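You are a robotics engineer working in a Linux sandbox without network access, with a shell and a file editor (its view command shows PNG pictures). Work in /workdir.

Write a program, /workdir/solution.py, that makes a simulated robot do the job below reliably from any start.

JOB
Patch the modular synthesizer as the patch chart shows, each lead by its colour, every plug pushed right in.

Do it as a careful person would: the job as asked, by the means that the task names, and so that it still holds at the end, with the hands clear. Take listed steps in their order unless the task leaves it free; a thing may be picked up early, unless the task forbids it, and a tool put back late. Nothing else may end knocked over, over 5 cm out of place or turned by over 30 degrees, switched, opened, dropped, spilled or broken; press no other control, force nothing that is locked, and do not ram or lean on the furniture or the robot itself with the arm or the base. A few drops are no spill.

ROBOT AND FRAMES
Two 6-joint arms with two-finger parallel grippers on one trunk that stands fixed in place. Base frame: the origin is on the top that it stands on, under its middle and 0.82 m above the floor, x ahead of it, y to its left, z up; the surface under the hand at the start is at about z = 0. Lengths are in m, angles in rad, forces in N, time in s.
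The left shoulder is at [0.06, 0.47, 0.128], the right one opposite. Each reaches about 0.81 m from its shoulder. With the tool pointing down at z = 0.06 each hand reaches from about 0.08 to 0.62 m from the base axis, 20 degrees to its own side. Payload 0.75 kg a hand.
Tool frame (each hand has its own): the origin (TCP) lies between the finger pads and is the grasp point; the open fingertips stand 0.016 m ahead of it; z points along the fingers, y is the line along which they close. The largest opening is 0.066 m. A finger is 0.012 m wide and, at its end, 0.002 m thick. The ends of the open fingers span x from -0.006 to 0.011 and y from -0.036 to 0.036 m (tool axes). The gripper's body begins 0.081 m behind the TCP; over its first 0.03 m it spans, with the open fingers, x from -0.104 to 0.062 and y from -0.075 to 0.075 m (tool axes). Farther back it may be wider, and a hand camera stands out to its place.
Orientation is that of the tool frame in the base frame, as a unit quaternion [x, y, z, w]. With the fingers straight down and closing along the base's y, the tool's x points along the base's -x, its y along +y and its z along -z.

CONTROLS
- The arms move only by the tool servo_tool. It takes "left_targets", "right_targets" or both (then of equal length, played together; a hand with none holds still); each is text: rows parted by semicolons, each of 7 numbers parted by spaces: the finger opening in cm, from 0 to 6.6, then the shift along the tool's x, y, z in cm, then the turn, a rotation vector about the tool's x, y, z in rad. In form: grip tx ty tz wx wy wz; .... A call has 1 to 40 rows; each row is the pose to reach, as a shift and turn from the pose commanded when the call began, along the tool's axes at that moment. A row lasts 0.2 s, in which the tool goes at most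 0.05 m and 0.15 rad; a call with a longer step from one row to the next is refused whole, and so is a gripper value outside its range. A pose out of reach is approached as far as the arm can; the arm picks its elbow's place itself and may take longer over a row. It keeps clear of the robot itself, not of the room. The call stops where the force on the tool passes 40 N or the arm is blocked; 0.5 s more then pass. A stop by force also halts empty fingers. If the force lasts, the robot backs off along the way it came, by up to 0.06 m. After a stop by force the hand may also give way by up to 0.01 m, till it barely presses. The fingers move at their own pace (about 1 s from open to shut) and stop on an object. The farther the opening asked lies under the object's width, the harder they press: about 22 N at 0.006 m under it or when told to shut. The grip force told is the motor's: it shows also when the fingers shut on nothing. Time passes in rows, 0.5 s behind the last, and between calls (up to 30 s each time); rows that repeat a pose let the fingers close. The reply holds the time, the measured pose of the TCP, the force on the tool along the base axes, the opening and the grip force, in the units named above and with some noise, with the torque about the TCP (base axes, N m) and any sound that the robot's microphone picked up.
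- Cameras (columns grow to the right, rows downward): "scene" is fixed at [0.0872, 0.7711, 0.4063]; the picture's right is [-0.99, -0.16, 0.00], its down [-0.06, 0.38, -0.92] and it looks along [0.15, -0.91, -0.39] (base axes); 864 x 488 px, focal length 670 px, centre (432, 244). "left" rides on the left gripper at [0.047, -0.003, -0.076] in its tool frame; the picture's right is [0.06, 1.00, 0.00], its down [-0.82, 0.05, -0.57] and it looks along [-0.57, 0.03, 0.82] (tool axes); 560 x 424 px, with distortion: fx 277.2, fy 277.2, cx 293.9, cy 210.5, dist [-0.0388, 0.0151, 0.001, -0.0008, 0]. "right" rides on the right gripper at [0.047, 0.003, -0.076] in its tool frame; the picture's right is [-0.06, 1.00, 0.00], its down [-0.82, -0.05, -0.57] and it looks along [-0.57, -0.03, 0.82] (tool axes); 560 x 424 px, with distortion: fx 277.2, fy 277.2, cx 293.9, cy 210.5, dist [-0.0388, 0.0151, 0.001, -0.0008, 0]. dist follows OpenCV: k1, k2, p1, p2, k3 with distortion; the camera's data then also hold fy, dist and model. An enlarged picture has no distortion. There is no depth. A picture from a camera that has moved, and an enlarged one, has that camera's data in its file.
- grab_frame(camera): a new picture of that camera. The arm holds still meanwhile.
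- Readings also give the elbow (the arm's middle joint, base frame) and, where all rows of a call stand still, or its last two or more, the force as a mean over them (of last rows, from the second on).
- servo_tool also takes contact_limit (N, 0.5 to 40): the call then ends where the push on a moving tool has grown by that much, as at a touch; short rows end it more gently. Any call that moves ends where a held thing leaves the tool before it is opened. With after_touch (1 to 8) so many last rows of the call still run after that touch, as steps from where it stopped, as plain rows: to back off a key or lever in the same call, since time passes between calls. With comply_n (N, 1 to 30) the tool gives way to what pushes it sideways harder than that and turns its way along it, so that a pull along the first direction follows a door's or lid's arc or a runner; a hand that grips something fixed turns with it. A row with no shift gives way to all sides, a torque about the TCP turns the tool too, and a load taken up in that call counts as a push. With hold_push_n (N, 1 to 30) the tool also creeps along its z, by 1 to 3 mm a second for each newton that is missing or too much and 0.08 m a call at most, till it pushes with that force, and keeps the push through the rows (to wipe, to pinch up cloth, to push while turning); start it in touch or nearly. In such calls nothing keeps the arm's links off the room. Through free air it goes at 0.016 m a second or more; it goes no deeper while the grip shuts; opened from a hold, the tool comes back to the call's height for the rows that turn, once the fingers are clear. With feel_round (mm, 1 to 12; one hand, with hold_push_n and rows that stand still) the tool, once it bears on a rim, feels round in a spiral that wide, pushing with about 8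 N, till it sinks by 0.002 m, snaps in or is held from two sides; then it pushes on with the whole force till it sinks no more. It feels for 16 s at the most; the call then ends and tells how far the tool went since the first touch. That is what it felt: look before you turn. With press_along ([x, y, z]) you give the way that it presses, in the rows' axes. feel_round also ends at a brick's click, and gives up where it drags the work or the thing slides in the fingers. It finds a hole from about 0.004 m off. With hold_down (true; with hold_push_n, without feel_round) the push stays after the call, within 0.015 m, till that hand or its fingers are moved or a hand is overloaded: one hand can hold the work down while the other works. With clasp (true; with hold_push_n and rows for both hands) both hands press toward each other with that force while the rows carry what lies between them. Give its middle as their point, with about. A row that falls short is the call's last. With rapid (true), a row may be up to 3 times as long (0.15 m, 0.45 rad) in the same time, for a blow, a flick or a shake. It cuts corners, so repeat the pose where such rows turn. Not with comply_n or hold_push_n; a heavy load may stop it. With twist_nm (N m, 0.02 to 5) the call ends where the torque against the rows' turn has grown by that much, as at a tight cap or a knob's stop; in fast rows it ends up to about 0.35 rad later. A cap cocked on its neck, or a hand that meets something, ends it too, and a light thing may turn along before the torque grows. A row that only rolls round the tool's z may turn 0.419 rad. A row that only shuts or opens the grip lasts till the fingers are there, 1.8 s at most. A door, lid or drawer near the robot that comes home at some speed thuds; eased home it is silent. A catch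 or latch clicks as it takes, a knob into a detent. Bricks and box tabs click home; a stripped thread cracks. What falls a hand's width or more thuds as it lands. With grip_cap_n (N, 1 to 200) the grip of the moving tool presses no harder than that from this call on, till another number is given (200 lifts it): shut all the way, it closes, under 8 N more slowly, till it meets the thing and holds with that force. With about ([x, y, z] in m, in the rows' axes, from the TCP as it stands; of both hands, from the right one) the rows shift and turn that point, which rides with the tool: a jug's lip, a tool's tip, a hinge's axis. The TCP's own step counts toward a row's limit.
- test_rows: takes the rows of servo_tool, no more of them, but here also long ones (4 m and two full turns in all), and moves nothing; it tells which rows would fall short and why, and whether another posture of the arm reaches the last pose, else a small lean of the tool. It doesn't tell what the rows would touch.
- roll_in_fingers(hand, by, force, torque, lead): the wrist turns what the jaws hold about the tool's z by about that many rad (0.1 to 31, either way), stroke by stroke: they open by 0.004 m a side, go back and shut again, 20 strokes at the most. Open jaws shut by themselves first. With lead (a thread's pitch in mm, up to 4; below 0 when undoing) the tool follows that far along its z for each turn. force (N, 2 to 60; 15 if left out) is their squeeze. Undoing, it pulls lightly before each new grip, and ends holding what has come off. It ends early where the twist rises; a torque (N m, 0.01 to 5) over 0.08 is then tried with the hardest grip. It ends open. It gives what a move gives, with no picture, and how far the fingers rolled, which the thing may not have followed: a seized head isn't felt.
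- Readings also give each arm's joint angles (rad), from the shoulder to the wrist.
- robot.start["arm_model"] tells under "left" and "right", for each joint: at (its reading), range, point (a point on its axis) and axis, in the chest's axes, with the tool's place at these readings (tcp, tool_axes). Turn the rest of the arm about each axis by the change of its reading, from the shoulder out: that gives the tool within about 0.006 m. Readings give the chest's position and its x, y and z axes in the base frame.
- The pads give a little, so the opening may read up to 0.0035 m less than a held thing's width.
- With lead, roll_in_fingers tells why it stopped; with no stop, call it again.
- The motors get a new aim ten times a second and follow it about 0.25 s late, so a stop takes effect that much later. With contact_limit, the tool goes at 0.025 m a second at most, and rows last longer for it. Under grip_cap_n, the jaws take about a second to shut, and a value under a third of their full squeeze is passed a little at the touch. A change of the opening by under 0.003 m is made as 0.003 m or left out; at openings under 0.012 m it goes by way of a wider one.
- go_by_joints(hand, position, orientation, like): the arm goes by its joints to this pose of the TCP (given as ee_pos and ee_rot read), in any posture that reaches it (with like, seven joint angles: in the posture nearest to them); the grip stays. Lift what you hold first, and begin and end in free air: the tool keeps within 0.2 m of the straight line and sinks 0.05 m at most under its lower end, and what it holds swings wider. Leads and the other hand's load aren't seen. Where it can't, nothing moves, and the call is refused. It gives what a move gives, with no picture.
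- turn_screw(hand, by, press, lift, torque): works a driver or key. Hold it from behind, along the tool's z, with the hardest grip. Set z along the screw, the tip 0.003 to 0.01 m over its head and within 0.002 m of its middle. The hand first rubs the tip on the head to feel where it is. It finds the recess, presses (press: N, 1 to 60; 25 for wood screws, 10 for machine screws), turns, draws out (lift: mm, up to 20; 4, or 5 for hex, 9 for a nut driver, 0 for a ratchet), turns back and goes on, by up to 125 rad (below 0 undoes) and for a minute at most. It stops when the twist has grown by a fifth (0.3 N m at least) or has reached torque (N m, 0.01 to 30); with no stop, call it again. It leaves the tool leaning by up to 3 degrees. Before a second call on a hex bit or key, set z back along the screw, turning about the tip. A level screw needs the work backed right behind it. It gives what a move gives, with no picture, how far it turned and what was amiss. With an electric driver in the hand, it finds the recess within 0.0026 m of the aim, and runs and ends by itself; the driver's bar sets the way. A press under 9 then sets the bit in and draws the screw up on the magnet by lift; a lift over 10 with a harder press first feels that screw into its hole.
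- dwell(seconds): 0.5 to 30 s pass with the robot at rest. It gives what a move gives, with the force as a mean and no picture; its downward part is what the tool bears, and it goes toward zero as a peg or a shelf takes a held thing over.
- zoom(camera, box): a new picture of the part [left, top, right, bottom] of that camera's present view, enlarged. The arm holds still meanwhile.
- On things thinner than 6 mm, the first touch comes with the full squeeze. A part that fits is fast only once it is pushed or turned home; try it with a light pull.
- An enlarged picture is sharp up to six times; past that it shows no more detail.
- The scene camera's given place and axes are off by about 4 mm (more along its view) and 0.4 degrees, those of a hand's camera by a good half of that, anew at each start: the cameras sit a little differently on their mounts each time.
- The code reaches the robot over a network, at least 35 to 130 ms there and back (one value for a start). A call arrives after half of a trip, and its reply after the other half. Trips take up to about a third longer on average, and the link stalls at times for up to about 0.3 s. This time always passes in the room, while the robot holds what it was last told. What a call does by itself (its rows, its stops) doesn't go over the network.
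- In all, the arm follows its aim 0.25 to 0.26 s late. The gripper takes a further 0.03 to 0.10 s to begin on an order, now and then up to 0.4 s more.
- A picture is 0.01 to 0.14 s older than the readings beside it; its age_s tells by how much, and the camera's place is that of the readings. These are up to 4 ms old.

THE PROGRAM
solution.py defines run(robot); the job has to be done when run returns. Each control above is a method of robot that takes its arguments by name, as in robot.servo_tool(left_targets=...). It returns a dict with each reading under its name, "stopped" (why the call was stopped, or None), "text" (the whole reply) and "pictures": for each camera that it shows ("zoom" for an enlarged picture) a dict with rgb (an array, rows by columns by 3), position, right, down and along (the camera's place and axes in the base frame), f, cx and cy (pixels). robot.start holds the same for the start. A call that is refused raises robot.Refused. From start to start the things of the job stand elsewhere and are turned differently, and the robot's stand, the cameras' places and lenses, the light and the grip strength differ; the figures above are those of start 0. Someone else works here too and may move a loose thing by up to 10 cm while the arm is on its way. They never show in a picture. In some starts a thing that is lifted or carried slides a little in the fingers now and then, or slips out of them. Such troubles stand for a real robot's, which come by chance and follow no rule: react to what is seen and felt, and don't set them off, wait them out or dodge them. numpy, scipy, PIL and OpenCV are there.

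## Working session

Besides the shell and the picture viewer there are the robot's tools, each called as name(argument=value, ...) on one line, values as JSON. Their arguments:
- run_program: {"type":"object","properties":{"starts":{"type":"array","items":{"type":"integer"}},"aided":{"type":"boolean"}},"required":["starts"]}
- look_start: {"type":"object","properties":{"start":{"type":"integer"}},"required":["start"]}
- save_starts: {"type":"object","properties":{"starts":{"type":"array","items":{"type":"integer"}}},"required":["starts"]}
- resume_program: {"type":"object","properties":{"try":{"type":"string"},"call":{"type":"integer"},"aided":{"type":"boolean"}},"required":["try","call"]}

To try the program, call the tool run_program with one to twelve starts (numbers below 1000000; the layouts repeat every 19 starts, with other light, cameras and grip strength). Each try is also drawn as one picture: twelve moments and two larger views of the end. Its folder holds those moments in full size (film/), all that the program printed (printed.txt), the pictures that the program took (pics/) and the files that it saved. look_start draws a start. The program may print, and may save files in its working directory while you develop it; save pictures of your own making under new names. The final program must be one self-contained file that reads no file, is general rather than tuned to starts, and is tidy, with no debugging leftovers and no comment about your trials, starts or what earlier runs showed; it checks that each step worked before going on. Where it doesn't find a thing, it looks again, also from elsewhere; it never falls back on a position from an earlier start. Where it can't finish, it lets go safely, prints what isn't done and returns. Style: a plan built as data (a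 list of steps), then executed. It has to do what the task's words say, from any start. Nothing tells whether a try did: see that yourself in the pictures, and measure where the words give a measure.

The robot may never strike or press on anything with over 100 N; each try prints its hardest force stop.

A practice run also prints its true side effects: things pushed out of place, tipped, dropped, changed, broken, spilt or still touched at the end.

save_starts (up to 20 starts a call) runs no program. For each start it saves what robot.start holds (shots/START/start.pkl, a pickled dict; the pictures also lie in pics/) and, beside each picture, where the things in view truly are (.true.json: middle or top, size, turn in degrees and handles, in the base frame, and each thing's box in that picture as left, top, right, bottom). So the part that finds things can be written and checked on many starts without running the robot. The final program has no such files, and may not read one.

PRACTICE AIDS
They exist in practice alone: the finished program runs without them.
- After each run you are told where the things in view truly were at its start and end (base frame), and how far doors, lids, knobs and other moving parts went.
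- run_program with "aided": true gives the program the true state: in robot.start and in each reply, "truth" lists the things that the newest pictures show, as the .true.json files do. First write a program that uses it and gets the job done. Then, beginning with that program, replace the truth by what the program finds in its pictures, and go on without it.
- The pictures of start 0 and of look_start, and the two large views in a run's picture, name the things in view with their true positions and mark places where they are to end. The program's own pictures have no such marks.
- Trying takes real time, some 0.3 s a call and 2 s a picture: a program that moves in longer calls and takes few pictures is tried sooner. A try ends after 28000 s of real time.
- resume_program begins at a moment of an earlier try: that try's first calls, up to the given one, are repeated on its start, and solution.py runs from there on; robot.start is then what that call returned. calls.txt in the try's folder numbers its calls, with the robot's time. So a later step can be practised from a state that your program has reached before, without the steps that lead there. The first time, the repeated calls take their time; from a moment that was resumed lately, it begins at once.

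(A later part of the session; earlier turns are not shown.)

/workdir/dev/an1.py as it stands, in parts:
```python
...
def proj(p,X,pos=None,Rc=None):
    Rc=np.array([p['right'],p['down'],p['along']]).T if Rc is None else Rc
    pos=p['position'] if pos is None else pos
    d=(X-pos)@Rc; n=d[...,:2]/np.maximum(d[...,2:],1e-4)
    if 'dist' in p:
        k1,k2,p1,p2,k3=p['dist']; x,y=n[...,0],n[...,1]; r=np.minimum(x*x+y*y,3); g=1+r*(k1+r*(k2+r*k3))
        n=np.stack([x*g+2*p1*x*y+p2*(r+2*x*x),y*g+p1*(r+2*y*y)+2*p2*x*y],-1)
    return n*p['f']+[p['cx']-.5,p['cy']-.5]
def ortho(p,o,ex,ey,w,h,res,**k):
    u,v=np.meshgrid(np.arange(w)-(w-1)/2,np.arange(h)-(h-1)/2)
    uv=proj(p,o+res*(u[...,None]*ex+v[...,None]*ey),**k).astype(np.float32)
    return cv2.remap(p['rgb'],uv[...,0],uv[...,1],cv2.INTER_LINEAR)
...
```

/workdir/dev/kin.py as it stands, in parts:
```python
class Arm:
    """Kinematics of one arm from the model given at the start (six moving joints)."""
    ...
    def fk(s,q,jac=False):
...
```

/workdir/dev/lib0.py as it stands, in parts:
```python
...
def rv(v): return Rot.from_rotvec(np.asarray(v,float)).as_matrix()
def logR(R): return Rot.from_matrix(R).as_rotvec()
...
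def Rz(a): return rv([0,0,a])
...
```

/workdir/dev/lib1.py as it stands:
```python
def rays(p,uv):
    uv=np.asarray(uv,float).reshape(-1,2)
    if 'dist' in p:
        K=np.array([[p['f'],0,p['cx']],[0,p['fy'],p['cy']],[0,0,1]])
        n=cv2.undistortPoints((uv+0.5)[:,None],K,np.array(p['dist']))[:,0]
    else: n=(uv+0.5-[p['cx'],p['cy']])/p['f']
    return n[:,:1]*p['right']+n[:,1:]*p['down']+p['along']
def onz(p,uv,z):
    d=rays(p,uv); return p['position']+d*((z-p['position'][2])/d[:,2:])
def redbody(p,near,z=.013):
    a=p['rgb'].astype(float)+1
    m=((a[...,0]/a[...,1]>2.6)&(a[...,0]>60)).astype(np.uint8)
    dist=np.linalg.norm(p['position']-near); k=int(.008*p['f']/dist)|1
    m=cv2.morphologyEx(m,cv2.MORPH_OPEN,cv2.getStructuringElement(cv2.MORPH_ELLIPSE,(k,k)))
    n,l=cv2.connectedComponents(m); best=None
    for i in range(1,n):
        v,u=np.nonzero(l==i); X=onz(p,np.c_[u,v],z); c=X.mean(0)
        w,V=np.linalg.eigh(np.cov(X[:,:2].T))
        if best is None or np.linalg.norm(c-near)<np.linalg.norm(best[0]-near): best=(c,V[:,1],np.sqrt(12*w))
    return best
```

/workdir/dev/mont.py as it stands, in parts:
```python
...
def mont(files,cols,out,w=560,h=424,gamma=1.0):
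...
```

View /workdir/tmp/m.png

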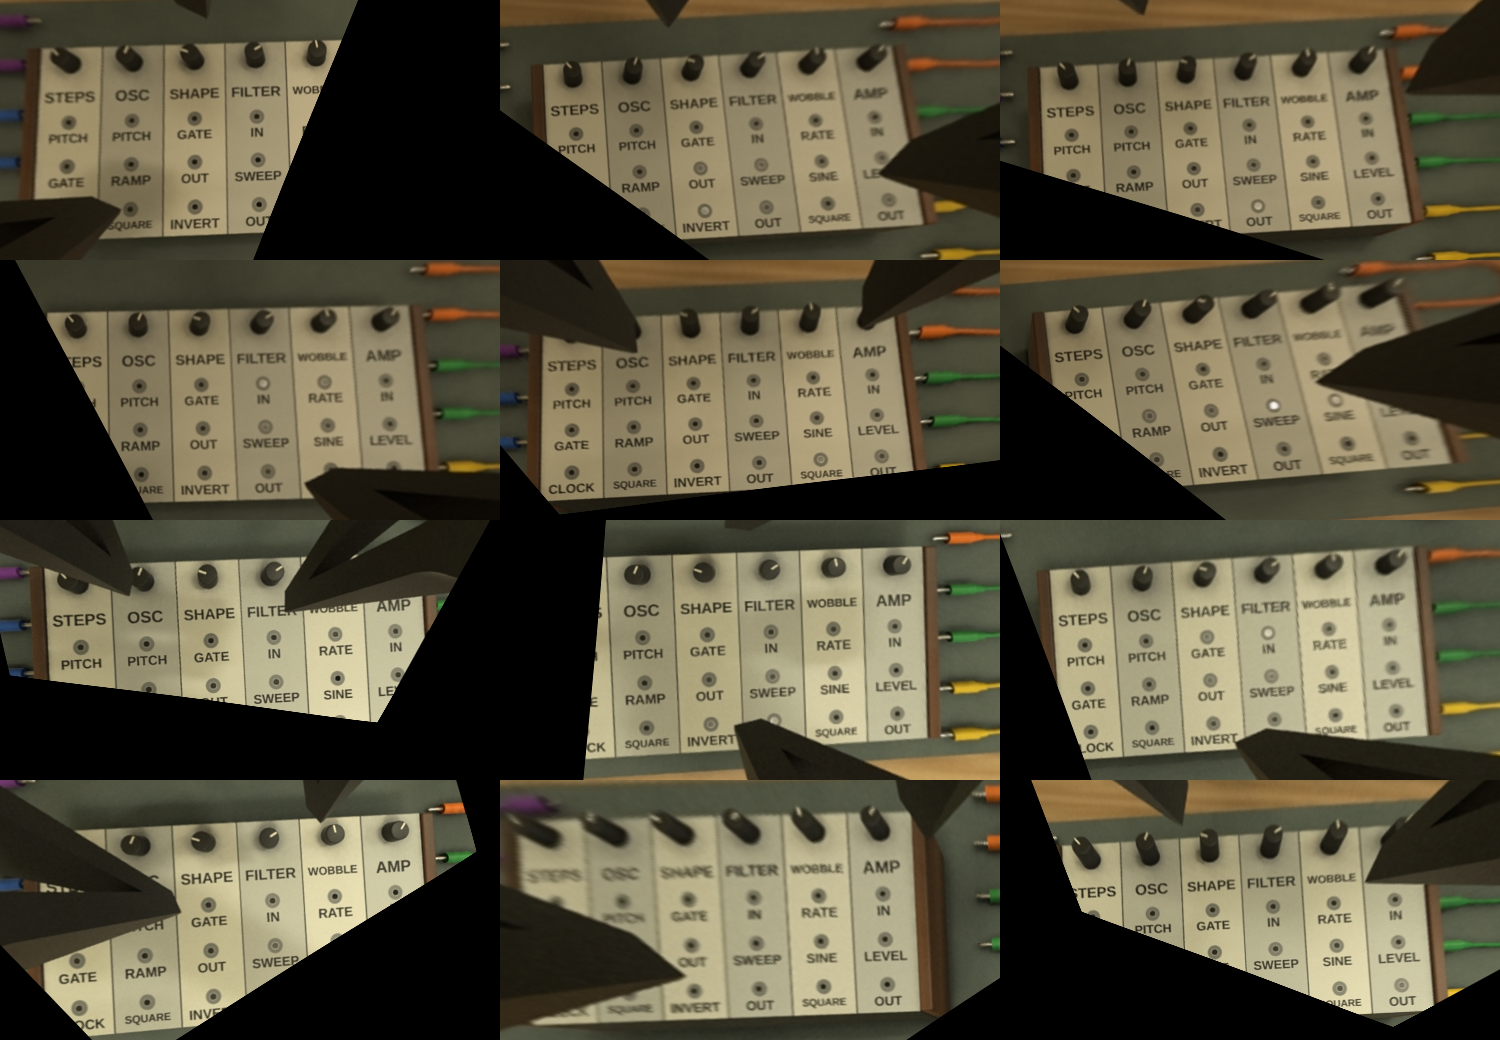

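```bash
cd /workdir; cat > dev/an2.py <<'EOF'
exec(open('/workdir/dev/an1.py').read().split("if __name__")[0])
from scipy.optimize import least_squares
from scipy import ndimage as ndi
import json
PX,PY=0.0487,0.034
def grid(px=PX,py=PY): return np.array([[(1-r)*py,(2.5-c)*px,0] for c in range(6) for r in range(3)])
def ringpeaks(g,res):
    g=cv2.GaussianBlur(g,(0,0),.0005/res); cs=[]
    for a in np.arange(16)*np.pi/8:
        sh=lambda r: cv2.warpAffine(g,np.array([[1,0,-r/res*np.cos(a)],[0,1,-r/res*np.sin(a)]]),g.shape[::-1])
        o,i=sh(.0070),sh(.0041); cs.append((o-i)/(o+20))
    cs=np.sort(cs,0); s=cs[2:8].mean(0)
    v,u=np.nonzero((s==ndi.maximum_filter(s,int(.012/res)))&(s>.06))
    return np.c_[u,v],s[v,u]
def refine(p,X,pos,Rc,Rw):
    a=np.arange(32)*np.pi/16; D=np.c_[np.cos(a),np.sin(a),0*a]@Rw.T; r=np.linspace(.0038,.0074,37)
    g=p['rgb'].astype(np.float32).mean(2)
    for _ in range(3):
        uv=proj(p,X+r[None,:,None]*D[:,None],pos,Rc).astype(np.float32)
        I=cv2.remap(g,uv[...,0],uv[...,1],cv2.INTER_CUBIC); G=np.maximum(np.gradient(ndi.gaussian_filter1d(I,2,axis=1),axis=1),0)**2
        rr=(G*r).sum(1)/(G.sum(1)+1e-9); w=np.ones(32); A=np.c_[np.cos(a),np.sin(a),np.ones(32)]
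        for _ in range(4):
            x=np.linalg.lstsq(A*w[:,None],rr*w,rcond=None)[0]; e=rr-A@x; w=1/np.sqrt(1+(e/.00015)**2)
        X=X+Rw@[x[0],x[1],0]
    return proj(p,X,pos,Rc),x[2],np.median(abs(e))
def pnp(p,X,uv,pos,Rc):
    f=lambda x:(proj(p,X,pos+x[:3],rv(x[3:])@Rc)-uv).ravel()
    r=least_squares(f,np.zeros(6),loss='soft_l1',f_scale=.3,x_scale=[.01]*3+[.03]*3); return pos+r.x[:3],rv(r.x[3:])@Rc,r.fun.reshape(-1,2)
def solve(p,c,yaw):
    Rw=Rz(yaw); X=c+grid()@Rw.T; pos=p['position']; Rc=Rot.from_matrix(np.array([p['right'],p['down'],p['along']]).T).as_matrix()
    res=.0008; im=ortho(p,c,Rw[:,0],Rw[:,1],300,560,res).astype(np.float32).mean(2)
    pk,s=ringpeaks(im,res); P=(pk-[149.5,279.5])*res; G=grid()[:,:2]; best=(0,)
    for i in range(len(P)):
        for j in range(18):
            if np.linalg.norm(P[i]-G[j])>.05: continue
            Q=G+P[i]-G[j]
            for rad in (.06,.11,1,1):
                d=np.linalg.norm(Q[:,None]-P[None],axis=2); m=(d.min(1)<.008)&(np.linalg.norm(G-G[j],axis=1)<rad); k=d.argmin(1)
                if m.sum()<3: break
                A=np.c_[G-G[j],np.ones(18)]; Q=G+A@np.linalg.solve(A[m].T@A[m]+np.diag([1e-4,1e-4,0]),A[m].T@(P[k[m]]-G[m]))
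            sc=m.sum()-np.linalg.norm(Q.mean(0))*10
            if sc>best[0]: best=(sc,m,k)
    if best[0]<6: return None
    _,m,k=best; uv=proj(p,c+np.c_[P[k[m]],np.zeros(m.sum())]@Rw.T)
    pos,Rc,e=pnp(p,X[m],uv,pos,Rc)
    for _ in range(2):
        o=[refine(p,x,pos,Rc,Rw) for x in X[m]]; uv=np.array([a[0] for a in o])
        pos,Rc,e=pnp(p,X[m],uv,pos,Rc)
    return dict(m=m,uv=uv,pos=pos,Rc=Rc,e=e,rad=np.median([a[1] for a in o]))
def truepose(i):
    th={}
    for cam in('scene','left','right'):
        for t in json.load(open(f'/workdir/shots/{i%19}/pics/000_{cam}.true.json'))['things']:
            if 'plug' in t['name']: th[tuple(t['centre'][:2])]=t['name'].split()[0]
    M={'red':(-.1,1),'blue':(-.008,1),'purple':(.084,1),'yellow':(-.1,-1),'green':(-.008,-1),'orange':(.084,-1)}
    A=[];B=[]
    for n in M:
        q=sorted(k for k in th if th[k]==n)
        if len(q)==2:
            for j in (0,1): A.append([M[n][0]+.044*j,M[n][1]*.2045]);B.append(q[j])
    A=np.array(A);B=np.array(B)
    r=least_squares(lambda x:(A@Rz(x[2])[:2,:2].T+x[:2]-B).ravel(),[.3,0,0]); return r.x
if __name__=='__main__':
    for st in (0,10):
        x=truepose(st); print(x); c=np.r_[x[:2],.05]+Rz(x[2])@[-.022,0,0]; out=[]; ims=[]
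        for h in('left','right'):
            for i in range(36):
                p,s=pickle.load(open(f'runs/005_start{st}/{h}{i:02d}.pkl','rb')); r=solve(p,c,x[2])
                if r is None: continue
                r.update(h=h,i=i,s=s,p={k:v for k,v in p.items() if k!='rgb'}); out.append(r)
                if len(ims)<16 and i%4==0: ims.append(ortho(p,c,Rz(x[2])@[0,-1,0],Rz(x[2])@[-1,0,0],400,220,.0009,pos=r['pos'],Rc=r['Rc'])[:,:,::-1].copy())
        print(len(out),[ (int(r['m'].sum()),round(float(np.sqrt((r['e']**2).mean())),2)) for r in out],np.median([r['rad'] for r in out]))
        pickle.dump((x,c,out),open(f'tmp/pnp{st}.pkl','wb'))
    mont(ims,4,'tmp/m.png',400,220)
EOF
time python3 dev/an2.py
```

```text
[ 0.2755 -0.035   0.0714]
72 [(13, 1.28), (17, 0.87), (18, 0.72), (17, 0.87), (18, 0.25), (15, 1.14), (16, 1.31), (13, 1.52), (13, 1.06), (14, 1.01), (14, 1.36), (16, 0.93), (12, 1.06), (12, 0.72), (15, 0.96), (9, 1.64), (14, 2.73), (12, 1.7), (18, 1.01), (15, 1.26), (15, 1.23), (10, 1.33), (13, 1.54), (13, 1.07), (16, 1.15), (12, 1.24), (14, 1.05), (10, 1.46), (17, 1.04), (18, 0.92), (14, 0.48), (13, 1.07), (10, 1.4), (17, 0.76), (17, 1.17), (16, 0.96), (14, 0.97), (18, 0.8), (18, 0.24), (12, 1.63), (17, 0.64), (16, 0.95), (18, 0.88), (13, 1.0), (12, 1.83), (13, 1.28), (15, 1.57), (15, 1.06), (17, 0.81), (17, 0.88), (13, 1.01), (15, 1.3), (16, 1.21), (16, 0.96), (17, 0.97), (10, 1.49), (18, 0.78), (18, 0.92), (18, 0.95), (17, 0.95), (12, 1.24), (17, 0.93), (12, 1.15), (16, 0.22), (17, 1.02), (18, 1.14), (13, 1.32), (15, 0.86), (17, 1.01), (14, 0.75), (14, 1.11), (18, 0.71)] 0.005345580888827985
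[ 0.2897 -0.0605  0.0402]
72 [(18, 0.65), (18, 0.84), (14, 0.25), (16, 0.34), (12, 0.56), (13, 1.08), (14, 0.45), (15, 0.85), (16, 0.65), (12, 0.87), (14, 0.92), (16, 0.82), (8, 0.28), (15, 0.96), (16, 1.01), (14, 1.0), (15, 1.15), (15, 0.51), (12, 0.17), (18, 0.85), (13, 0.99), (16, 0.88), (16, 0.81), (16, 0.79), (12, 0.24), (11, 1.14), (18, 1.03), (16, 0.86), (12, 0.29), (17, 0.67), (14, 0.91), (14, 0.79), (11, 0.76), (17, 0.97), (14, 1.46), (14, 0.86), (15, 1.13), (17, 0.39), (16, 0.93), (16, 1.61), (11, 1.45), (18, 0.23), (18, 1.0), (18, 0.95), (17, 1.08), (13, 0.75), (15, 0.7), (14, 1.14), (18, 0.69), (15, 0.54), (14, 0.97), (14, 1.21), (15, 1.63), (16, 0.81), (12, 0.74), (13, 0.71), (18, 0.66), (18, 1.49), (11, 0.34), (17, 0.92), (14, 0.37), (16, 0.34), (14, 0.72), (18, 0.77), (14, 2.44), (17, 1.01), (10, 0.26), (18, 0.32), (18, 0.29), (18, 0.72), (17, 0.96), (14, 1.08)] 0.005275671550337277
real	0m42.078s
user	0m38.702s
sys	0m2.216s
```

View /workdir/tmp/m.png

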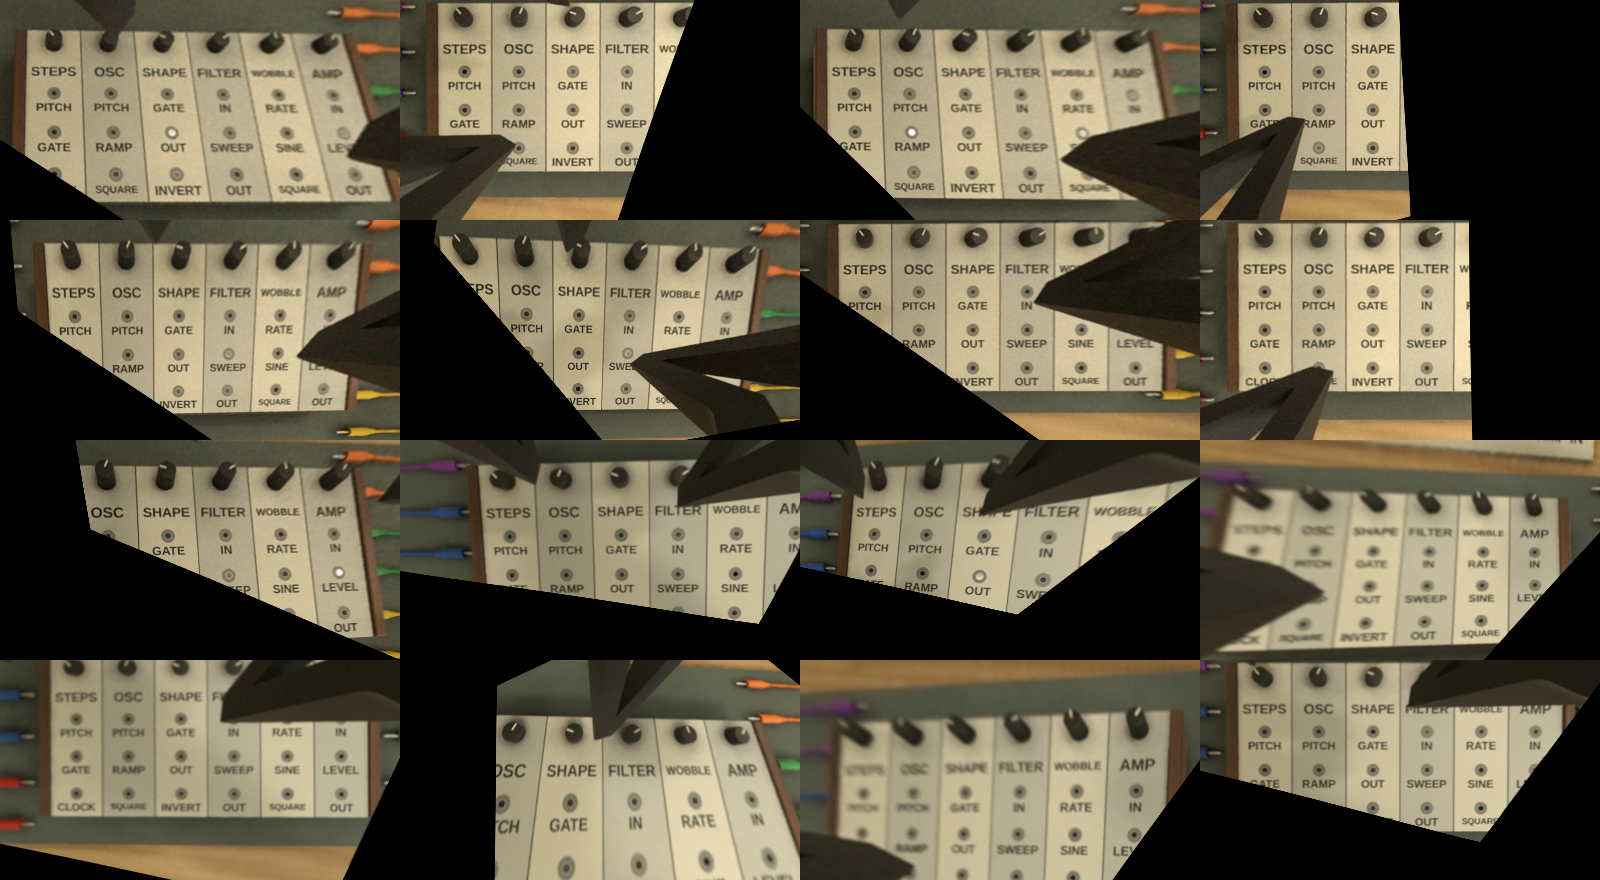

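```bash
cd /workdir; python3 - <<'EOF'
s=open('dev/an2.py').read()
s=s.replace('''    r=least_squares(f,np.zeros(6),loss='soft_l1',f_scale=.3,x_scale=[.01]*3+[.03]*3); return pos+r.x[:3],rv(r.x[3:])@Rc,r.fun.reshape(-1,2)''','''    x=np.zeros(6)
    for it in range(10):
        e=f(x); J=np.array([(f(x+1e-6*d)-e)/1e-6 for d in np.eye(6)]).T
        w=np.repeat(1/(1+(e.reshape(-1,2)**2).sum(1)/[1e4,100,9,1,.25,.1,.1,.1,.1,.1][it]),2)
        x-=np.linalg.solve(J.T@(J*w[:,None]),J.T@(w*e))
    return pos+x[:3],rv(x[3:])@Rc,f(x).reshape(-1,2)''')
s=s.replace('''    for _ in range(2):
        o=[refine''','''    if T is not None:
        sc={}
        for dc in(-1,0,1):
            for dr in(-1,0,1):
                im=ortho(p,c+Rw@[dr*PY,dc*PX,0],Rw[:,0],Rw[:,1],150,300,.001,pos=pos,Rc=Rc).astype(np.float32).mean(2)
                sc[dr,dc]=(hp(im)*T).sum()
        dr,dc=max(sc,key=sc.get); pos=pos-Rw@[dr*PY,dc*PX,0]
        im=ortho(p,c,Rw[:,0],Rw[:,1],300,560,res,pos=pos,Rc=Rc).astype(np.float32).mean(2)
        pk,s=ringpeaks(im,res); P=(pk-[149.5,279.5])*res; m=np.linalg.norm(G[:,None]-P[None],axis=2).min(1)<.002
        if m.sum()<6: return None
    for _ in range(2):
        o=[refine''').replace('def solve(p,c,yaw):','''def hp(im):
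    l=np.log(im+20); return np.clip(l-cv2.GaussianBlur(l,(0,0),3),-.2,.2)
def solve(p,c,yaw,T=None):''')
s=s.replace('''        for h in('left','right'):
            for i in range(36):''','''        if st==0:
            p,_=pickle.load(open('runs/005_start0/left04.pkl','rb')); r=solve(p,c,x[2]); Rw=Rz(x[2])
            T=hp(ortho(p,c,Rw[:,0],Rw[:,1],150,300,.001,pos=r['pos'],Rc=r['Rc']).astype(np.float32).mean(2))
        for h in('left','right'):
            for i in range(36):''').replace('r=solve(p,c,x[2])\n                if','r=solve(p,c,x[2],T)\n                if')
s=s.replace("print(len(out),[ (int(r['m'].sum()),round(float(np.sqrt((r['e']**2).mean())),2)) for r in out]","print(len(out),np.percentile([np.sqrt((r['e']**2).mean()) for r in out],[10,50,90,100])")
open('dev/an2.py','w').write(s)
EOF
python3 dev/an2.py
cat > dev/an3.py <<'EOF'
exec(open('/workdir/dev/an2.py').read().split("if __name__")[0])
x,c,out=pickle.load(open('tmp/pnp0.pkl','rb'))
for py in (.0335,.034,.0345,.035,.0355):
    X=c+grid(PX,py)@Rz(x[2]).T
    print(py,py/PX,np.mean([np.median(np.linalg.norm(pnp(r['p'],X[r['m']],r['uv'],r['pos'],r['Rc'])[2],axis=1)) for r in out]))
EOF
python3 dev/an3.py
```

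```text
[ 0.2755 -0.035   0.0714]
21 [0.174  0.3155 1.0596 2.4012] 0.00565132870531421
[ 0.2897 -0.0605  0.0402]
41 [0.2214 0.3715 0.8473 1.1393] 0.005563481720710986Traceback (most recent call last):
  File "/workdir/dev/an3.py", line 1, in <module>
    exec(open('/workdir/dev/an2.py').read().split("if __name__")[0])
    ~~~~^^^^^^^^^^^^^^^^^^^^^^^^^^^^^^^^^^^^^^^^^^^^^^^^^^^^^^^^^^^^
  File "<string>", line 1
    exec(open('/workdir/dev/an1.py').read().split("
                                                  ^
SyntaxError: unterminated string literal (detected at line 1)
```

```bash
cd /workdir; python3 - <<'EOF'
a=open('dev/an1.py').read().split("if __name__")[0]
b=open('dev/an2.py').read().split("\n",1)[1]
open('dev/an2.py','w').write(a+b)
EOF
cat > dev/an3.py <<'EOF'
from an2 import *
x,c,out=pickle.load(open('tmp/pnp10.pkl','rb'))
rat=[]
for r in out:
    p=r['p']; Rc=np.array([p['right'],p['down'],p['along']]).T
    n=rays(p,r['uv'])@Rc; n=n[:,:2]/n[:,2:]
    G=grid(1,1)[r['m'],:2]
    H,_=cv2.findHomography(G,n,0)
    e=cv2.perspectiveTransform(G[None],H)[0]-n
    rat.append((r['m'].sum(),np.linalg.norm(H[:,0])/np.linalg.norm(H[:,1]),np.degrees(np.arcsin(H[:,0]@H[:,1]/np.linalg.norm(H[:,0])/np.linalg.norm(H[:,1]))),277*np.sqrt((e**2).mean())))
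print(np.array(rat)[:20])
EOF
python3 dev/an3.py
```

```text
[[ 8.      0.6849 -1.3147  0.5938]
 [ 9.      0.6964 -0.1889  0.6299]
 [15.      0.7079  0.1091  0.1263]
 [16.      0.7087  0.0008  0.0437]
 [11.      0.7084  0.0039  0.0213]
 [13.      0.7082  0.0053  0.0357]
 [ 7.      0.6917  0.3575  0.5767]
 [ 8.      0.6985  0.4309  0.4132]
 [ 8.      0.7085 -0.0008  0.017 ]
 [ 6.      0.7113 -2.7025  0.2734]
 [ 6.      0.6728  0.1906  0.1304]
 [ 8.      0.6846  2.1752  0.8068]
 [15.      0.7084 -0.0229  0.0349]
 [11.      0.7063 -0.0784  0.0474]
 [16.      0.7084 -0.009   0.026 ]
 [ 6.      0.6951 -1.2134  0.5042]
 [ 6.      0.69    0.029   0.3629]
 [12.      0.7078 -0.0359  0.0387]
 [11.      0.7086  0.0231  0.0196]
 [ 8.      0.7252  0.0553  0.5995]]
```

```bash
cd /workdir; sed -i 's/PX,PY=0.0487,0.034/PX,PY=0.048,0.034/' dev/an2.py; python3 dev/an2.py
```

```text
[ 0.2755 -0.035   0.0714]
18 [0.0208 0.0631 0.9159 1.1909] 0.005597770657872135
[ 0.2897 -0.0605  0.0402]
36 [0.0251 0.0989 0.7425 1.0128] 0.005500221793981712
```

View /workdir/tmp/m.png

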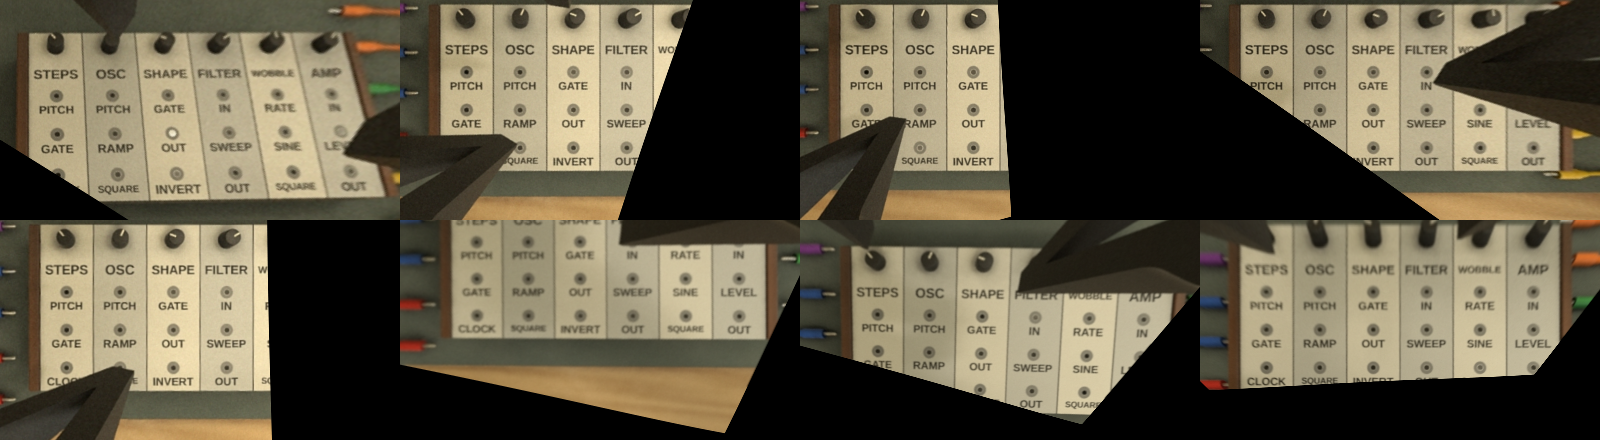

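```bash
cd /workdir; cat > dev/an3.py <<'EOF'
import an2
from an2 import *
x=truepose(10); c=np.r_[x[:2],.05]+Rz(x[2])@[-.022,0,0]
p,s=pickle.load(open('runs/005_start10/left00.pkl','rb'))
op=an2.pnp
def pn(p,X,uv,pos,Rc):
    r=op(p,X,uv,pos,Rc); print(np.round(np.c_[(X-c)@Rz(x[2])*1000,uv,proj(p,X,pos,Rc)-uv,r[2]],1)); print(r[0]-pos); raise SystemExit
an2.pnp=pn
solve(p,c,x[2])
EOF
python3 dev/an3.py
```

```text
[[  34.   120.     0.   411.   113.5    0.7  -46.9    6.7   -0.7]
 [  -0.   120.     0.   408.3   74.8  -12.6  -48.9   -4.3    1.7]
 [ -34.   120.     0.   389.1   37.   -12.5  -59.9    0.     0.1]
 [  34.    72.     0.   365.7  134.4   -8.7  -38.1    1.9    0.3]
 [  -0.    72.     0.   353.7  102.8  -15.5  -40.7   -0.5   -0.4]
 [ -34.    72.     0.   342.5   64.7  -26.4  -42.4   -4.7    3. ]
 [  34.    24.     0.   322.3  153.1  -10.6  -32.1    3.     0.2]
 [  -0.    24.     0.   307.   127.   -15.6  -35.1    3.7   -2.7]
 [ -34.    24.     0.   299.2   90.6  -31.3  -32.2   -4.2    2.7]
 [  34.   -24.     0.   287.3  168.8  -13.5  -27.     2.     0.3]
 [   0.   -24.     0.   276.   143.   -23.3  -26.3   -1.3   -0.1]
 [ -34.   -24.     0.   259.1  115.   -30.3  -26.9    0.     0. ]
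 [  34.   -72.     0.   261.9  180.2  -20.2  -20.6   -3.5    2.6]
 [   0.   -72.     0.   248.7  158.6  -28.3  -21.1   -4.8    0.3]
 [ -34.   -72.     0.   228.   135.8  -31.4  -22.9    0.6   -2.1]
 [  34.  -120.     0.   231.6  194.6  -17.3  -19.8    0.1    0.1]
 [   0.  -120.     0.   217.   173.9  -23.9  -18.6    0.4   -1.1]
 [ -34.  -120.     0.   204.3  151.   -34.5  -17.3   -1.8   -1.3]]
[0.0478 0.0115 0.0358]
```

```bash
cd /workdir; cat > dev/an3.py <<'EOF'
from an2 import *
x=truepose(10); c=np.r_[x[:2],.05]+Rz(x[2])@[-.022,0,0]; Rw=Rz(x[2])
p,s=pickle.load(open('runs/005_start10/left00.pkl','rb'))
res=.0008; im=ortho(p,c,Rw[:,0],Rw[:,1],300,560,res)
pk,s=ringpeaks(im.astype(np.float32).mean(2),res)
im=cv2.resize(im[:,:,::-1],None,fx=2,fy=2)
for u in pk: cv2.circle(im,tuple(int(2*a) for a in u),3,(0,0,255),-1)
cv2.imwrite('tmp/m.png',np.rot90(im)[100:550]); print(np.round(s,2))
EOF
python3 dev/an3.py
```

```text
[0.1  0.08 0.06 0.08 0.09 0.16 0.25 0.23 0.2  0.14 0.17 0.07 0.21 0.16 0.11 0.14 0.06 0.06 0.13 0.1  0.26 0.11 0.27 0.26 0.29 0.09 0.14 0.12 0.09 0.08 0.07
 0.18 0.15 0.11 0.29 0.23 0.06 0.14 0.23 0.24 0.09 0.1  0.11 0.11 0.13 0.08 0.1  0.15 0.15 0.11 0.3  0.26 0.27 0.29 0.11 0.13 0.21 0.08 0.07 0.06 0.14 0.13
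 0.13 0.15 0.25 0.26 0.25 0.26 0.08 0.31 0.1  0.13 0.08 0.14 0.13 0.15 0.26 0.32 0.31 0.17 0.1  0.17 0.15 0.08 0.08 0.11]
```

View /workdir/tmp/m.png

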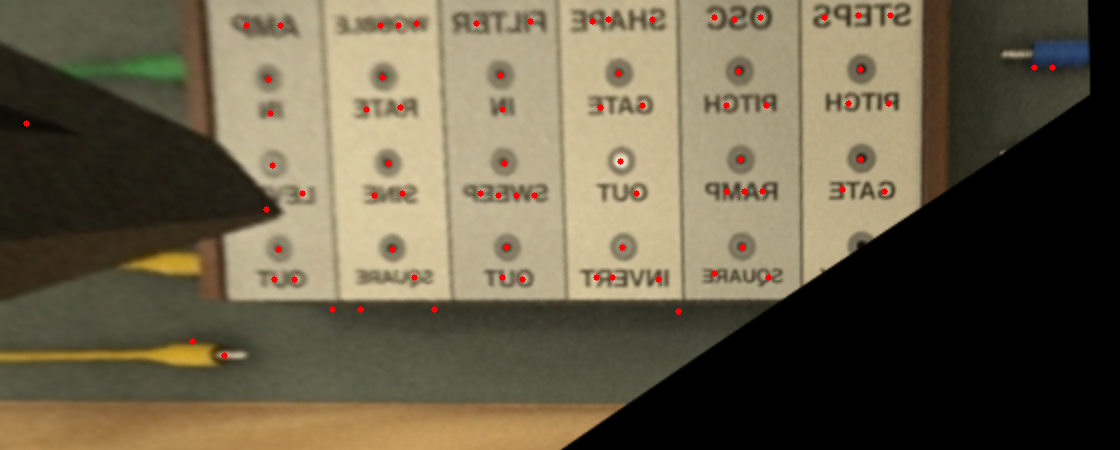

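```bash
cd /workdir; sed -i 's/s=cs\[2:8\].mean(0)/s=cs[0:3].mean(0)/; s/&(s>.06))/\&(s>.09))/; s/sc=m.sum()-np.linalg.norm(Q.mean(0))\*10/sc=(5*s[k]*np.exp(-(d.min(1)\/.004)**2))[m].sum()-np.linalg.norm(Q.mean(0))*10/; s/if best\[0\]<6/if best[0]<4/' dev/an2.py; python3 dev/an2.py
cat > dev/an3.py <<'EOF'
from an2 import *
for st in (0,10):
  x,c,out=pickle.load(open(f'tmp/pnp{st}.pkl','rb')); S=pickle.load(open(f'shots/{st}/start.pkl','rb'))
  for h in ('left','right'):
    arm=Arm(S,h); D=[r for r in out if r['h']==h and np.median(abs(r['e']))<.08 and r['m'].sum()>=9]
    Q=np.array([r['s'][h+'_joint angles'] for r in D])[:,arm.k]
    for r,q in zip(D,Q):
        p,R,J,pt=arm.fk(q,True); r['J']=J; r['pt']=pt; r['tcp']=p; r['R']=R
        r['Rr']=Rot.from_matrix(np.array([r['p'][k] for k in('right','down','along')]).T).as_matrix()
        r['fkerr']=np.r_[1000*(np.array(r['s'][h+'_ee_pos'])-p),np.degrees(logR(Rot.from_quat(r['s'][h+'_ee_rot']).as_matrix()@R.T))]
        r['mount']=np.r_[1000*R.T@(r['p']['position']-p),np.degrees(logR(R.T@r['Rr']))]
        dR=r['Rc']@r['Rr'].T; r['dw']=logR(dR); r['dp']=r['pos']+dR@(p-r['p']['position'])-p
        r['dq']=np.linalg.solve(J,np.r_[r['dp'],r['dw']])
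    print(st,h,len(D),'fk err',np.std([r['fkerr'] for r in D],0),'mount',np.mean([r['mount'] for r in D],0),np.std([r['mount'] for r in D],0))
    print(' dp',1000*np.mean([r['dp'] for r in D],0),1000*np.std([r['dp'] for r in D],0),'dq',np.degrees(np.mean([r['dq'] for r in D],0)),np.degrees(np.std([r['dq'] for r in D],0)))
    if st==0 and h=='left': print(np.round(np.c_[Q,np.degrees([r['dq'] for r in D])],2))
    pickle.dump((D,Q),open(f'tmp/D{st}{h}.pkl','wb'))
EOF
python3 dev/an3.py
```

```text
[ 0.2755 -0.035   0.0714]
72 [0.0175 0.0263 0.0365 0.0454] 0.0056108703554732945
[ 0.2897 -0.0605  0.0402]
72 [0.0229 0.032  0.0451 0.0838] 0.005598161801602089
0 left 27 fk err [0.261  0.2221 0.255  0.0547 0.067  0.0612] mount [ 46.9989  -2.9889 -76.2211 -28.1261 -26.4538  83.5001] [0.2583 0.2355 0.201  0.0828 0.0641 0.0529]
 dp [ -7.2253 -14.4773  -7.2437] [2.3019 2.254  3.4786] dq [ 3.4291  0.4651  1.3874 -5.8903 -3.9252  0.0453] [0.2336 1.0791 1.956  0.4487 1.1373 0.6891]
[[ 1.23  0.78  0.45 -0.08  1.94  2.39  3.15 -1.36  4.9  -5.1  -5.82 -0.22]
 [ 1.22  0.18  1.38 -0.02  1.33  0.59  3.67  0.74  0.8  -5.97 -3.69  0.17]
 [ 1.34  0.23  1.29 -0.2   1.37  1.05  3.51  1.07  0.43 -5.74 -3.21  0.13]
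 [ 1.18  0.76  0.34 -0.03  2.11  0.09  3.14 -3.23  8.61 -5.46 -7.48 -0.52]
 [ 1.34  0.55  0.88 -0.2   1.61  1.44  3.24  0.76  0.92 -5.43 -3.5  -0.18]
 [ 1.07 -0.06  1.94  0.02  0.76  0.36  3.99  0.78  0.66 -6.98 -3.83  1.43]
 [ 1.32  0.07  1.86 -0.5   0.83  1.17  3.7   1.39  0.17 -6.53 -2.55  1.17]
 [ 1.18  0.43  1.26 -0.04  1.21  2.52  3.34  0.78  0.79 -5.61 -3.93 -0.11]
 [ 0.95  0.59  0.96  0.43  1.5   1.47  3.08 -0.47  2.61 -5.33 -4.88 -1.48]
 [ 1.34  0.44  1.17 -0.24  1.35  0.54  3.23  1.26  0.11 -5.75 -2.99 -0.06]
 [ 1.18  0.08  1.61 -0.07  1.15  0.35  3.75  0.86  0.58 -6.12 -3.51  0.5 ]
 [ 1.04  0.26  1.45  0.18  1.17  2.28  3.46  0.36  1.22 -5.48 -4.37 -0.28]
 [ 1.1   0.27  1.29  0.11  1.26 -0.02  3.42  0.56  0.95 -5.93 -3.92 -0.25]
 [ 1.34  0.18  1.42 -0.25  1.26  0.33  3.56  1.25  0.12 -6.   -2.97  0.29]
 [ 1.25  0.27  1.61 -0.32  0.87  1.02  3.34  1.19  0.21 -6.28 -2.95  0.63]
 [ 1.27  0.12  1.92 -0.44  0.74  0.58  3.64  1.4   0.06 -6.76 -2.63  1.38]
 [ 1.34  0.25  1.69 -0.47  0.87  0.89  3.37  1.51 -0.1  -6.26 -2.57  0.68]
 [ 1.28  0.37  1.23 -0.18  1.33  0.67  3.29  1.03  0.4  -5.73 -3.24 -0.04]
 [ 1.15  0.36  1.49  0.    1.    1.1   3.29  0.87  0.61 -5.84 -3.68  0.04]
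 [ 0.91  0.24  1.66  0.38  0.96 -0.24  3.35  0.5   0.89 -5.72 -4.32 -0.41]
 [ 1.25  0.72  0.59 -0.06  1.73  0.78  3.04  0.09  2.09 -5.46 -4.22 -0.54]
 [ 1.06  0.28  1.21  0.2   1.38  1.93  3.58  0.08  1.67 -5.6  -4.46 -0.4 ]
 [ 1.17  0.18  1.6   0.08  0.81  2.57  3.75  0.84  0.75 -6.51 -4.3   0.62]
 [ 1.27  0.15  1.47 -0.18  1.18  0.19  3.72  1.09  0.33 -6.35 -3.18  0.55]
 [ 1.24  0.32  1.33 -0.11  1.32  1.12  3.4   0.85  0.66 -5.64 -3.48  0.03]
 [ 1.02  0.63  0.56  0.25  1.75  2.45  3.41 -2.11  5.8  -5.9  -6.48 -1.46]
 [ 1.14  0.54  0.96  0.01  1.6   0.36  3.17  0.43  1.2  -5.57 -3.8  -0.43]]
0 right 30 fk err [0.2467 0.22   0.392  0.0728 0.0642 0.0567] mount [ 47.5152   2.9259 -75.4141 -26.8866 -28.5244  90.0724] [0.3702 0.5706 0.3395 0.0796 0.0763 0.0703]
 dp [ 5.2565 -3.2369 -7.4158] [3.7516 2.1515 3.4025] dq [-0.2602  0.0098  1.5749 -1.4302 -0.8928  2.7538] [0.4206 1.2295 2.1439 0.3494 0.9569 0.4891]
10 left 33 fk err [0.3098 0.2072 0.3842 0.0612 0.0602 0.0741] mount [ 46.9476  -2.9362 -76.1657 -28.0958 -26.4461  83.6395] [0.4177 0.263  0.3417 0.0467 0.0613 0.0604]
 dp [-2.1463  4.548   0.5338] [1.6382 2.1605 3.1789] dq [-1.5511 -1.7566  2.8722  4.7221 -1.7169 -1.4457] [0.1967 0.8205 1.5418 0.2807 0.7306 0.641 ]
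10 right 33 fk err [0.2922 0.2201 0.2773 0.0579 0.0569 0.0576] mount [ 46.2595   3.0353 -75.2572 -26.8941 -28.5399  90.2165] [0.4384 0.6474 0.3092 0.0553 0.057  0.0544]
 dp [-7.9125  7.0651 -3.5744] [2.2581 1.7015 1.342 ] dq [ 1.3639 -1.479   3.0331 -0.1884 -3.8622  0.921 ] [0.2711 0.7767 1.4316 0.2967 0.7603 0.7775]
```

```bash
cd /workdir; cat > dev/an4.py <<'EOF'
from an2 import *
def grav(arm,q):
    p,R,J,pt=arm.fk(q,True); ax=J[3:].T
    coms=[(1,(pt[1]+pt[2])/2,.8),(2,(pt[2]+pt[4])/2,.8),(4,pt[4]+.4*(p-pt[4]),.7),(5,p+R@[-.03,0,-.1],.3)]
    return np.array([sum(ax[j]@np.cross(c-pt[j],[0,0,-9.81*m]) for k,c,m in coms if k>=j) for j in range(6)])
data=[]
for st in (0,10):
  x,c,out=pickle.load(open(f'tmp/pnp{st}.pkl','rb')); S=pickle.load(open(f'shots/{st}/start.pkl','rb'))
  for h in ('left','right'):
    arm=Arm(S,h); D=[r for r in out if r['h']==h and r['m'].sum()>=8]; prev=np.array(S[h+'_joint angles'])[arm.k]
    for r in [r for r in out if r['h']==h]:
        r['q']=np.array(r['s'][h+'_joint angles'])[arm.k]; r['g']=grav(arm,r['q']); r['dir']=np.sign(r['q']-prev); prev=r['q']
        p,R,J,_=arm.fk(r['q'],True); r['tau']=J.T@np.r_[r['s'][h+'_contact_force'],r['s'][h+'_moment']]
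        r['Rr']=Rot.from_matrix(np.array([r['p'][k] for k in('right','down','along')]).T).as_matrix()
        r['J']=J
    data.append((st,h,arm,D,x))
def model(arm,r,off,mount,comp,back,mode):
    d=off+comp*r['g']+back*{'g':np.tanh(r['g']/.05),'dir':r['dir'],'none':0}[mode]
    p0,R0=arm.fk(r['q']); p,R=arm.fk(r['q']+d); dR=R@R0.T
    return p+dR@(r['p']['position']-p0)+R@mount[:3], R@rv(mount[3:])@R0.T@r['Rr']
for mode,usecomp in(('none',0),('none',1),('g',1),('dir',1)):
    def f(v):
        e=[]
        for i,(st,h,arm,D,x) in enumerate(data):
            u=v[2+24*i:26+24*i]
            for r in D:
                pos,Rc=model(arm,r,u[:6],u[6:12],u[12:18]*usecomp,u[18:24],mode)
                tp=r['pos']+Rz(x[2])@[v[0],0,v[1]]
                e.append(np.r_[(pos-tp)/.001,logR(Rc@r['Rc'].T)/.004])
        pr=[np.r_[v[2+24*i:26+24*i]/np.r_[[.06]*6,[.002]*3,[.004]*3,[.02]*6,[.02]*6]] for i in range(4)]
        f.e=np.array(e); return np.r_[np.ravel(e),np.ravel(pr)]
    v=np.zeros(98)
    for it in range(3):
        e=f(v); J=np.array([(f(v+1e-5*d)-e)/1e-5 for d in np.eye(98)]).T; w=1/(1+e**2/9); v-=np.linalg.solve(J.T@(J*w[:,None]),J.T@(w*e))
    f(v); print(mode,usecomp,'panel',v[:2]*1000,'rms mm',1.48*np.median(abs(f.e[:,:3]),0),'deg',1.48*np.median(abs(f.e[:,3:]),0)*.004*57.3,'max',abs(f.e).max(0))
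    for i in range(4):
        u=v[2+24*i:26+24*i]; print('  ',data[i][:2],'off',np.round(np.degrees(u[:6]),1),'mount',np.round(u[6:9]*1000,1),np.round(np.degrees(u[9:12]),2),'comp',np.round(np.degrees(u[12:18]),2),'back',np.round(np.degrees(u[18:]),2))
print('g',np.mean([r['g'] for r in data[0][3]],0),np.std([r['g'] for r in data[0][3]],0))
EOF
time python3 dev/an4.py
```

```text
none 0 panel [2.6031 5.5518] rms mm [0.9606 1.0507 0.9676] deg [0.1749 0.1863 0.1478] max [3.5135 3.6303 3.2687 2.7858 3.1952 1.9348]
   (0, 'left') off [ 2.9  0.8 -0.4 -5.6 -2.6 -0.6] mount [0.3 0.3 1. ] [-0.22  0.18 -0.01] comp [0. 0. 0. 0. 0. 0.] back [0. 0. 0. 0. 0. 0.]
   (0, 'right') off [-0.   0.5 -1.2 -1.6  1.3  3.2] mount [-4.3 -1.6  3.6] [-0.15  0.11  0.02] comp [0. 0. 0. 0. 0. 0.] back [0. 0. 0. 0. 0. 0.]
   (10, 'left') off [-1.8 -1.   0.4  4.8  0.1 -1.7] mount [1.2 2.2 0.2] [ 0.02 -0.07 -0.01] comp [0. 0. 0. 0. 0. 0.] back [0. 0. 0. 0. 0. 0.]
   (10, 'right') off [ 0.9 -0.8  0.8 -0.4 -2.4  0.7] mount [2.2 0.9 0.4] [-0.12  0.27 -0.01] comp [0. 0. 0. 0. 0. 0.] back [0. 0. 0. 0. 0. 0.]
none 1 panel [2.5534 5.4238] rms mm [0.9444 1.0827 0.8018] deg [0.2343 0.1598 0.1304] max [3.1501 3.7324 1.8445 2.3336 3.8486 1.8295]
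   (0, 'left') off [ 2.9  0.9 -0.3 -5.5 -2.7 -0.5] mount [0.3 0.4 0.9] [-0.21  0.15 -0.01] comp [ 0.   -0.01 -0.03 -0.51  0.46  0.27] back [0. 0. 0. 0. 0. 0.]
   (0, 'right') off [-0.   1.  -2.2 -1.6  1.3  3.2] mount [-4.2 -1.8  3.4] [-0.16  0.1   0.02] comp [ 0.   -0.05  0.24 -0.11 -0.45  0.69] back [0. 0. 0. 0. 0. 0.]
   (10, 'left') off [-1.8 -1.1  1.7  4.8  0.1 -1.7] mount [1.2 2.2 0.5] [ 0.01 -0.07 -0.01] comp [ 0.    0.02 -0.28  0.31 -0.28 -0.39] back [0. 0. 0. 0. 0. 0.]
   (10, 'right') off [ 0.9 -1.4  2.5 -0.4 -2.4  0.7] mount [2.2 1.  0.9] [-0.11  0.29 -0.01] comp [ 0.    0.06 -0.39  0.51  0.3  -0.23] back [0. 0. 0. 0. 0. 0.]
g 1 panel [2.5196 5.4748] rms mm [0.9441 1.0942 0.807 ] deg [0.235  0.1521 0.128 ] max [3.0878 3.6746 1.8778 2.5162 3.9053 2.0452]
   (0, 'left') off [ 2.9  0.8 -0.3 -5.5 -2.7 -0.6] mount [0.2 0.4 0.9] [-0.21  0.15 -0.01] comp [ 0.   -0.01 -0.03 -0.3   0.43  0.02] back [ 0.    0.09 -0.03 -0.04  0.03  0.22]
   (0, 'right') off [-0.   0.9 -2.  -1.6  1.3  3.2] mount [-4.2 -1.8  3.4] [-0.15  0.1   0.02] comp [ 0.   -0.05  0.24 -0.15 -0.43  0.01] back [ 0.    0.1  -0.21  0.01  0.    0.25]
   (10, 'left') off [-1.8 -1.   1.5  4.8  0.2 -1.7] mount [1.2 2.2 0.4] [ 0.01 -0.07 -0.01] comp [ 0.    0.02 -0.29  0.37 -0.18 -0.02] back [ 0.   -0.11  0.17 -0.02 -0.11 -0.25]
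   (10, 'right') off [ 0.9 -1.2  2.2 -0.4 -2.4  0.7] mount [2.2 1.  0.9] [-0.11  0.28 -0.01] comp [ 0.    0.06 -0.39  0.6   0.38  0.  ] back [ 0.   -0.13  0.24 -0.02 -0.02 -0.08]
dir 1 panel [2.4662 5.5315] rms mm [0.9002 1.0345 0.7325] deg [0.2273 0.1676 0.1522] max [3.0601 3.325  1.917  2.2154 3.8531 1.8607]
   (0, 'left') off [ 2.9  0.9 -0.1 -5.5 -2.7 -0.5] mount [0.3 0.4 0.9] [-0.22  0.15 -0.01] comp [ 0.   -0.01 -0.07 -0.35  0.5   0.26] back [ 0.   -0.03 -0.06  0.05 -0.04 -0.01]
   (0, 'right') off [-0.   1.  -1.8 -1.6  1.2  3.2] mount [-4.1 -1.9  2.3] [-0.15  0.1   0.02] comp [ 0.   -0.05  0.17 -0.13 -0.55  0.77] back [-0.11 -0.01  0.04 -0.04  0.   -0.01]
   (10, 'left') off [-1.8 -1.2  1.7  4.8  0.2 -1.7] mount [1.2 2.2 0.8] [ 0.01 -0.07 -0.01] comp [ 0.    0.02 -0.29  0.35 -0.32 -0.37] back [ 0.02 -0.   -0.01  0.02 -0.04 -0.02]
   (10, 'right') off [ 0.9 -1.3  2.4 -0.4 -2.3  0.7] mount [2.2 1.  1.4] [-0.11  0.28 -0.01] comp [ 0.    0.05 -0.38  0.52  0.22 -0.33] back [ 0.06 -0.04 -0.1   0.01 -0.07 -0.02]
g [0.     7.6385 4.2332 0.0642 0.2055 0.0051] [0.     1.0697 0.179  0.1707 0.1277 0.0108]
real	0m40.654s
user	0m41.379s
sys	0m0.096s
```

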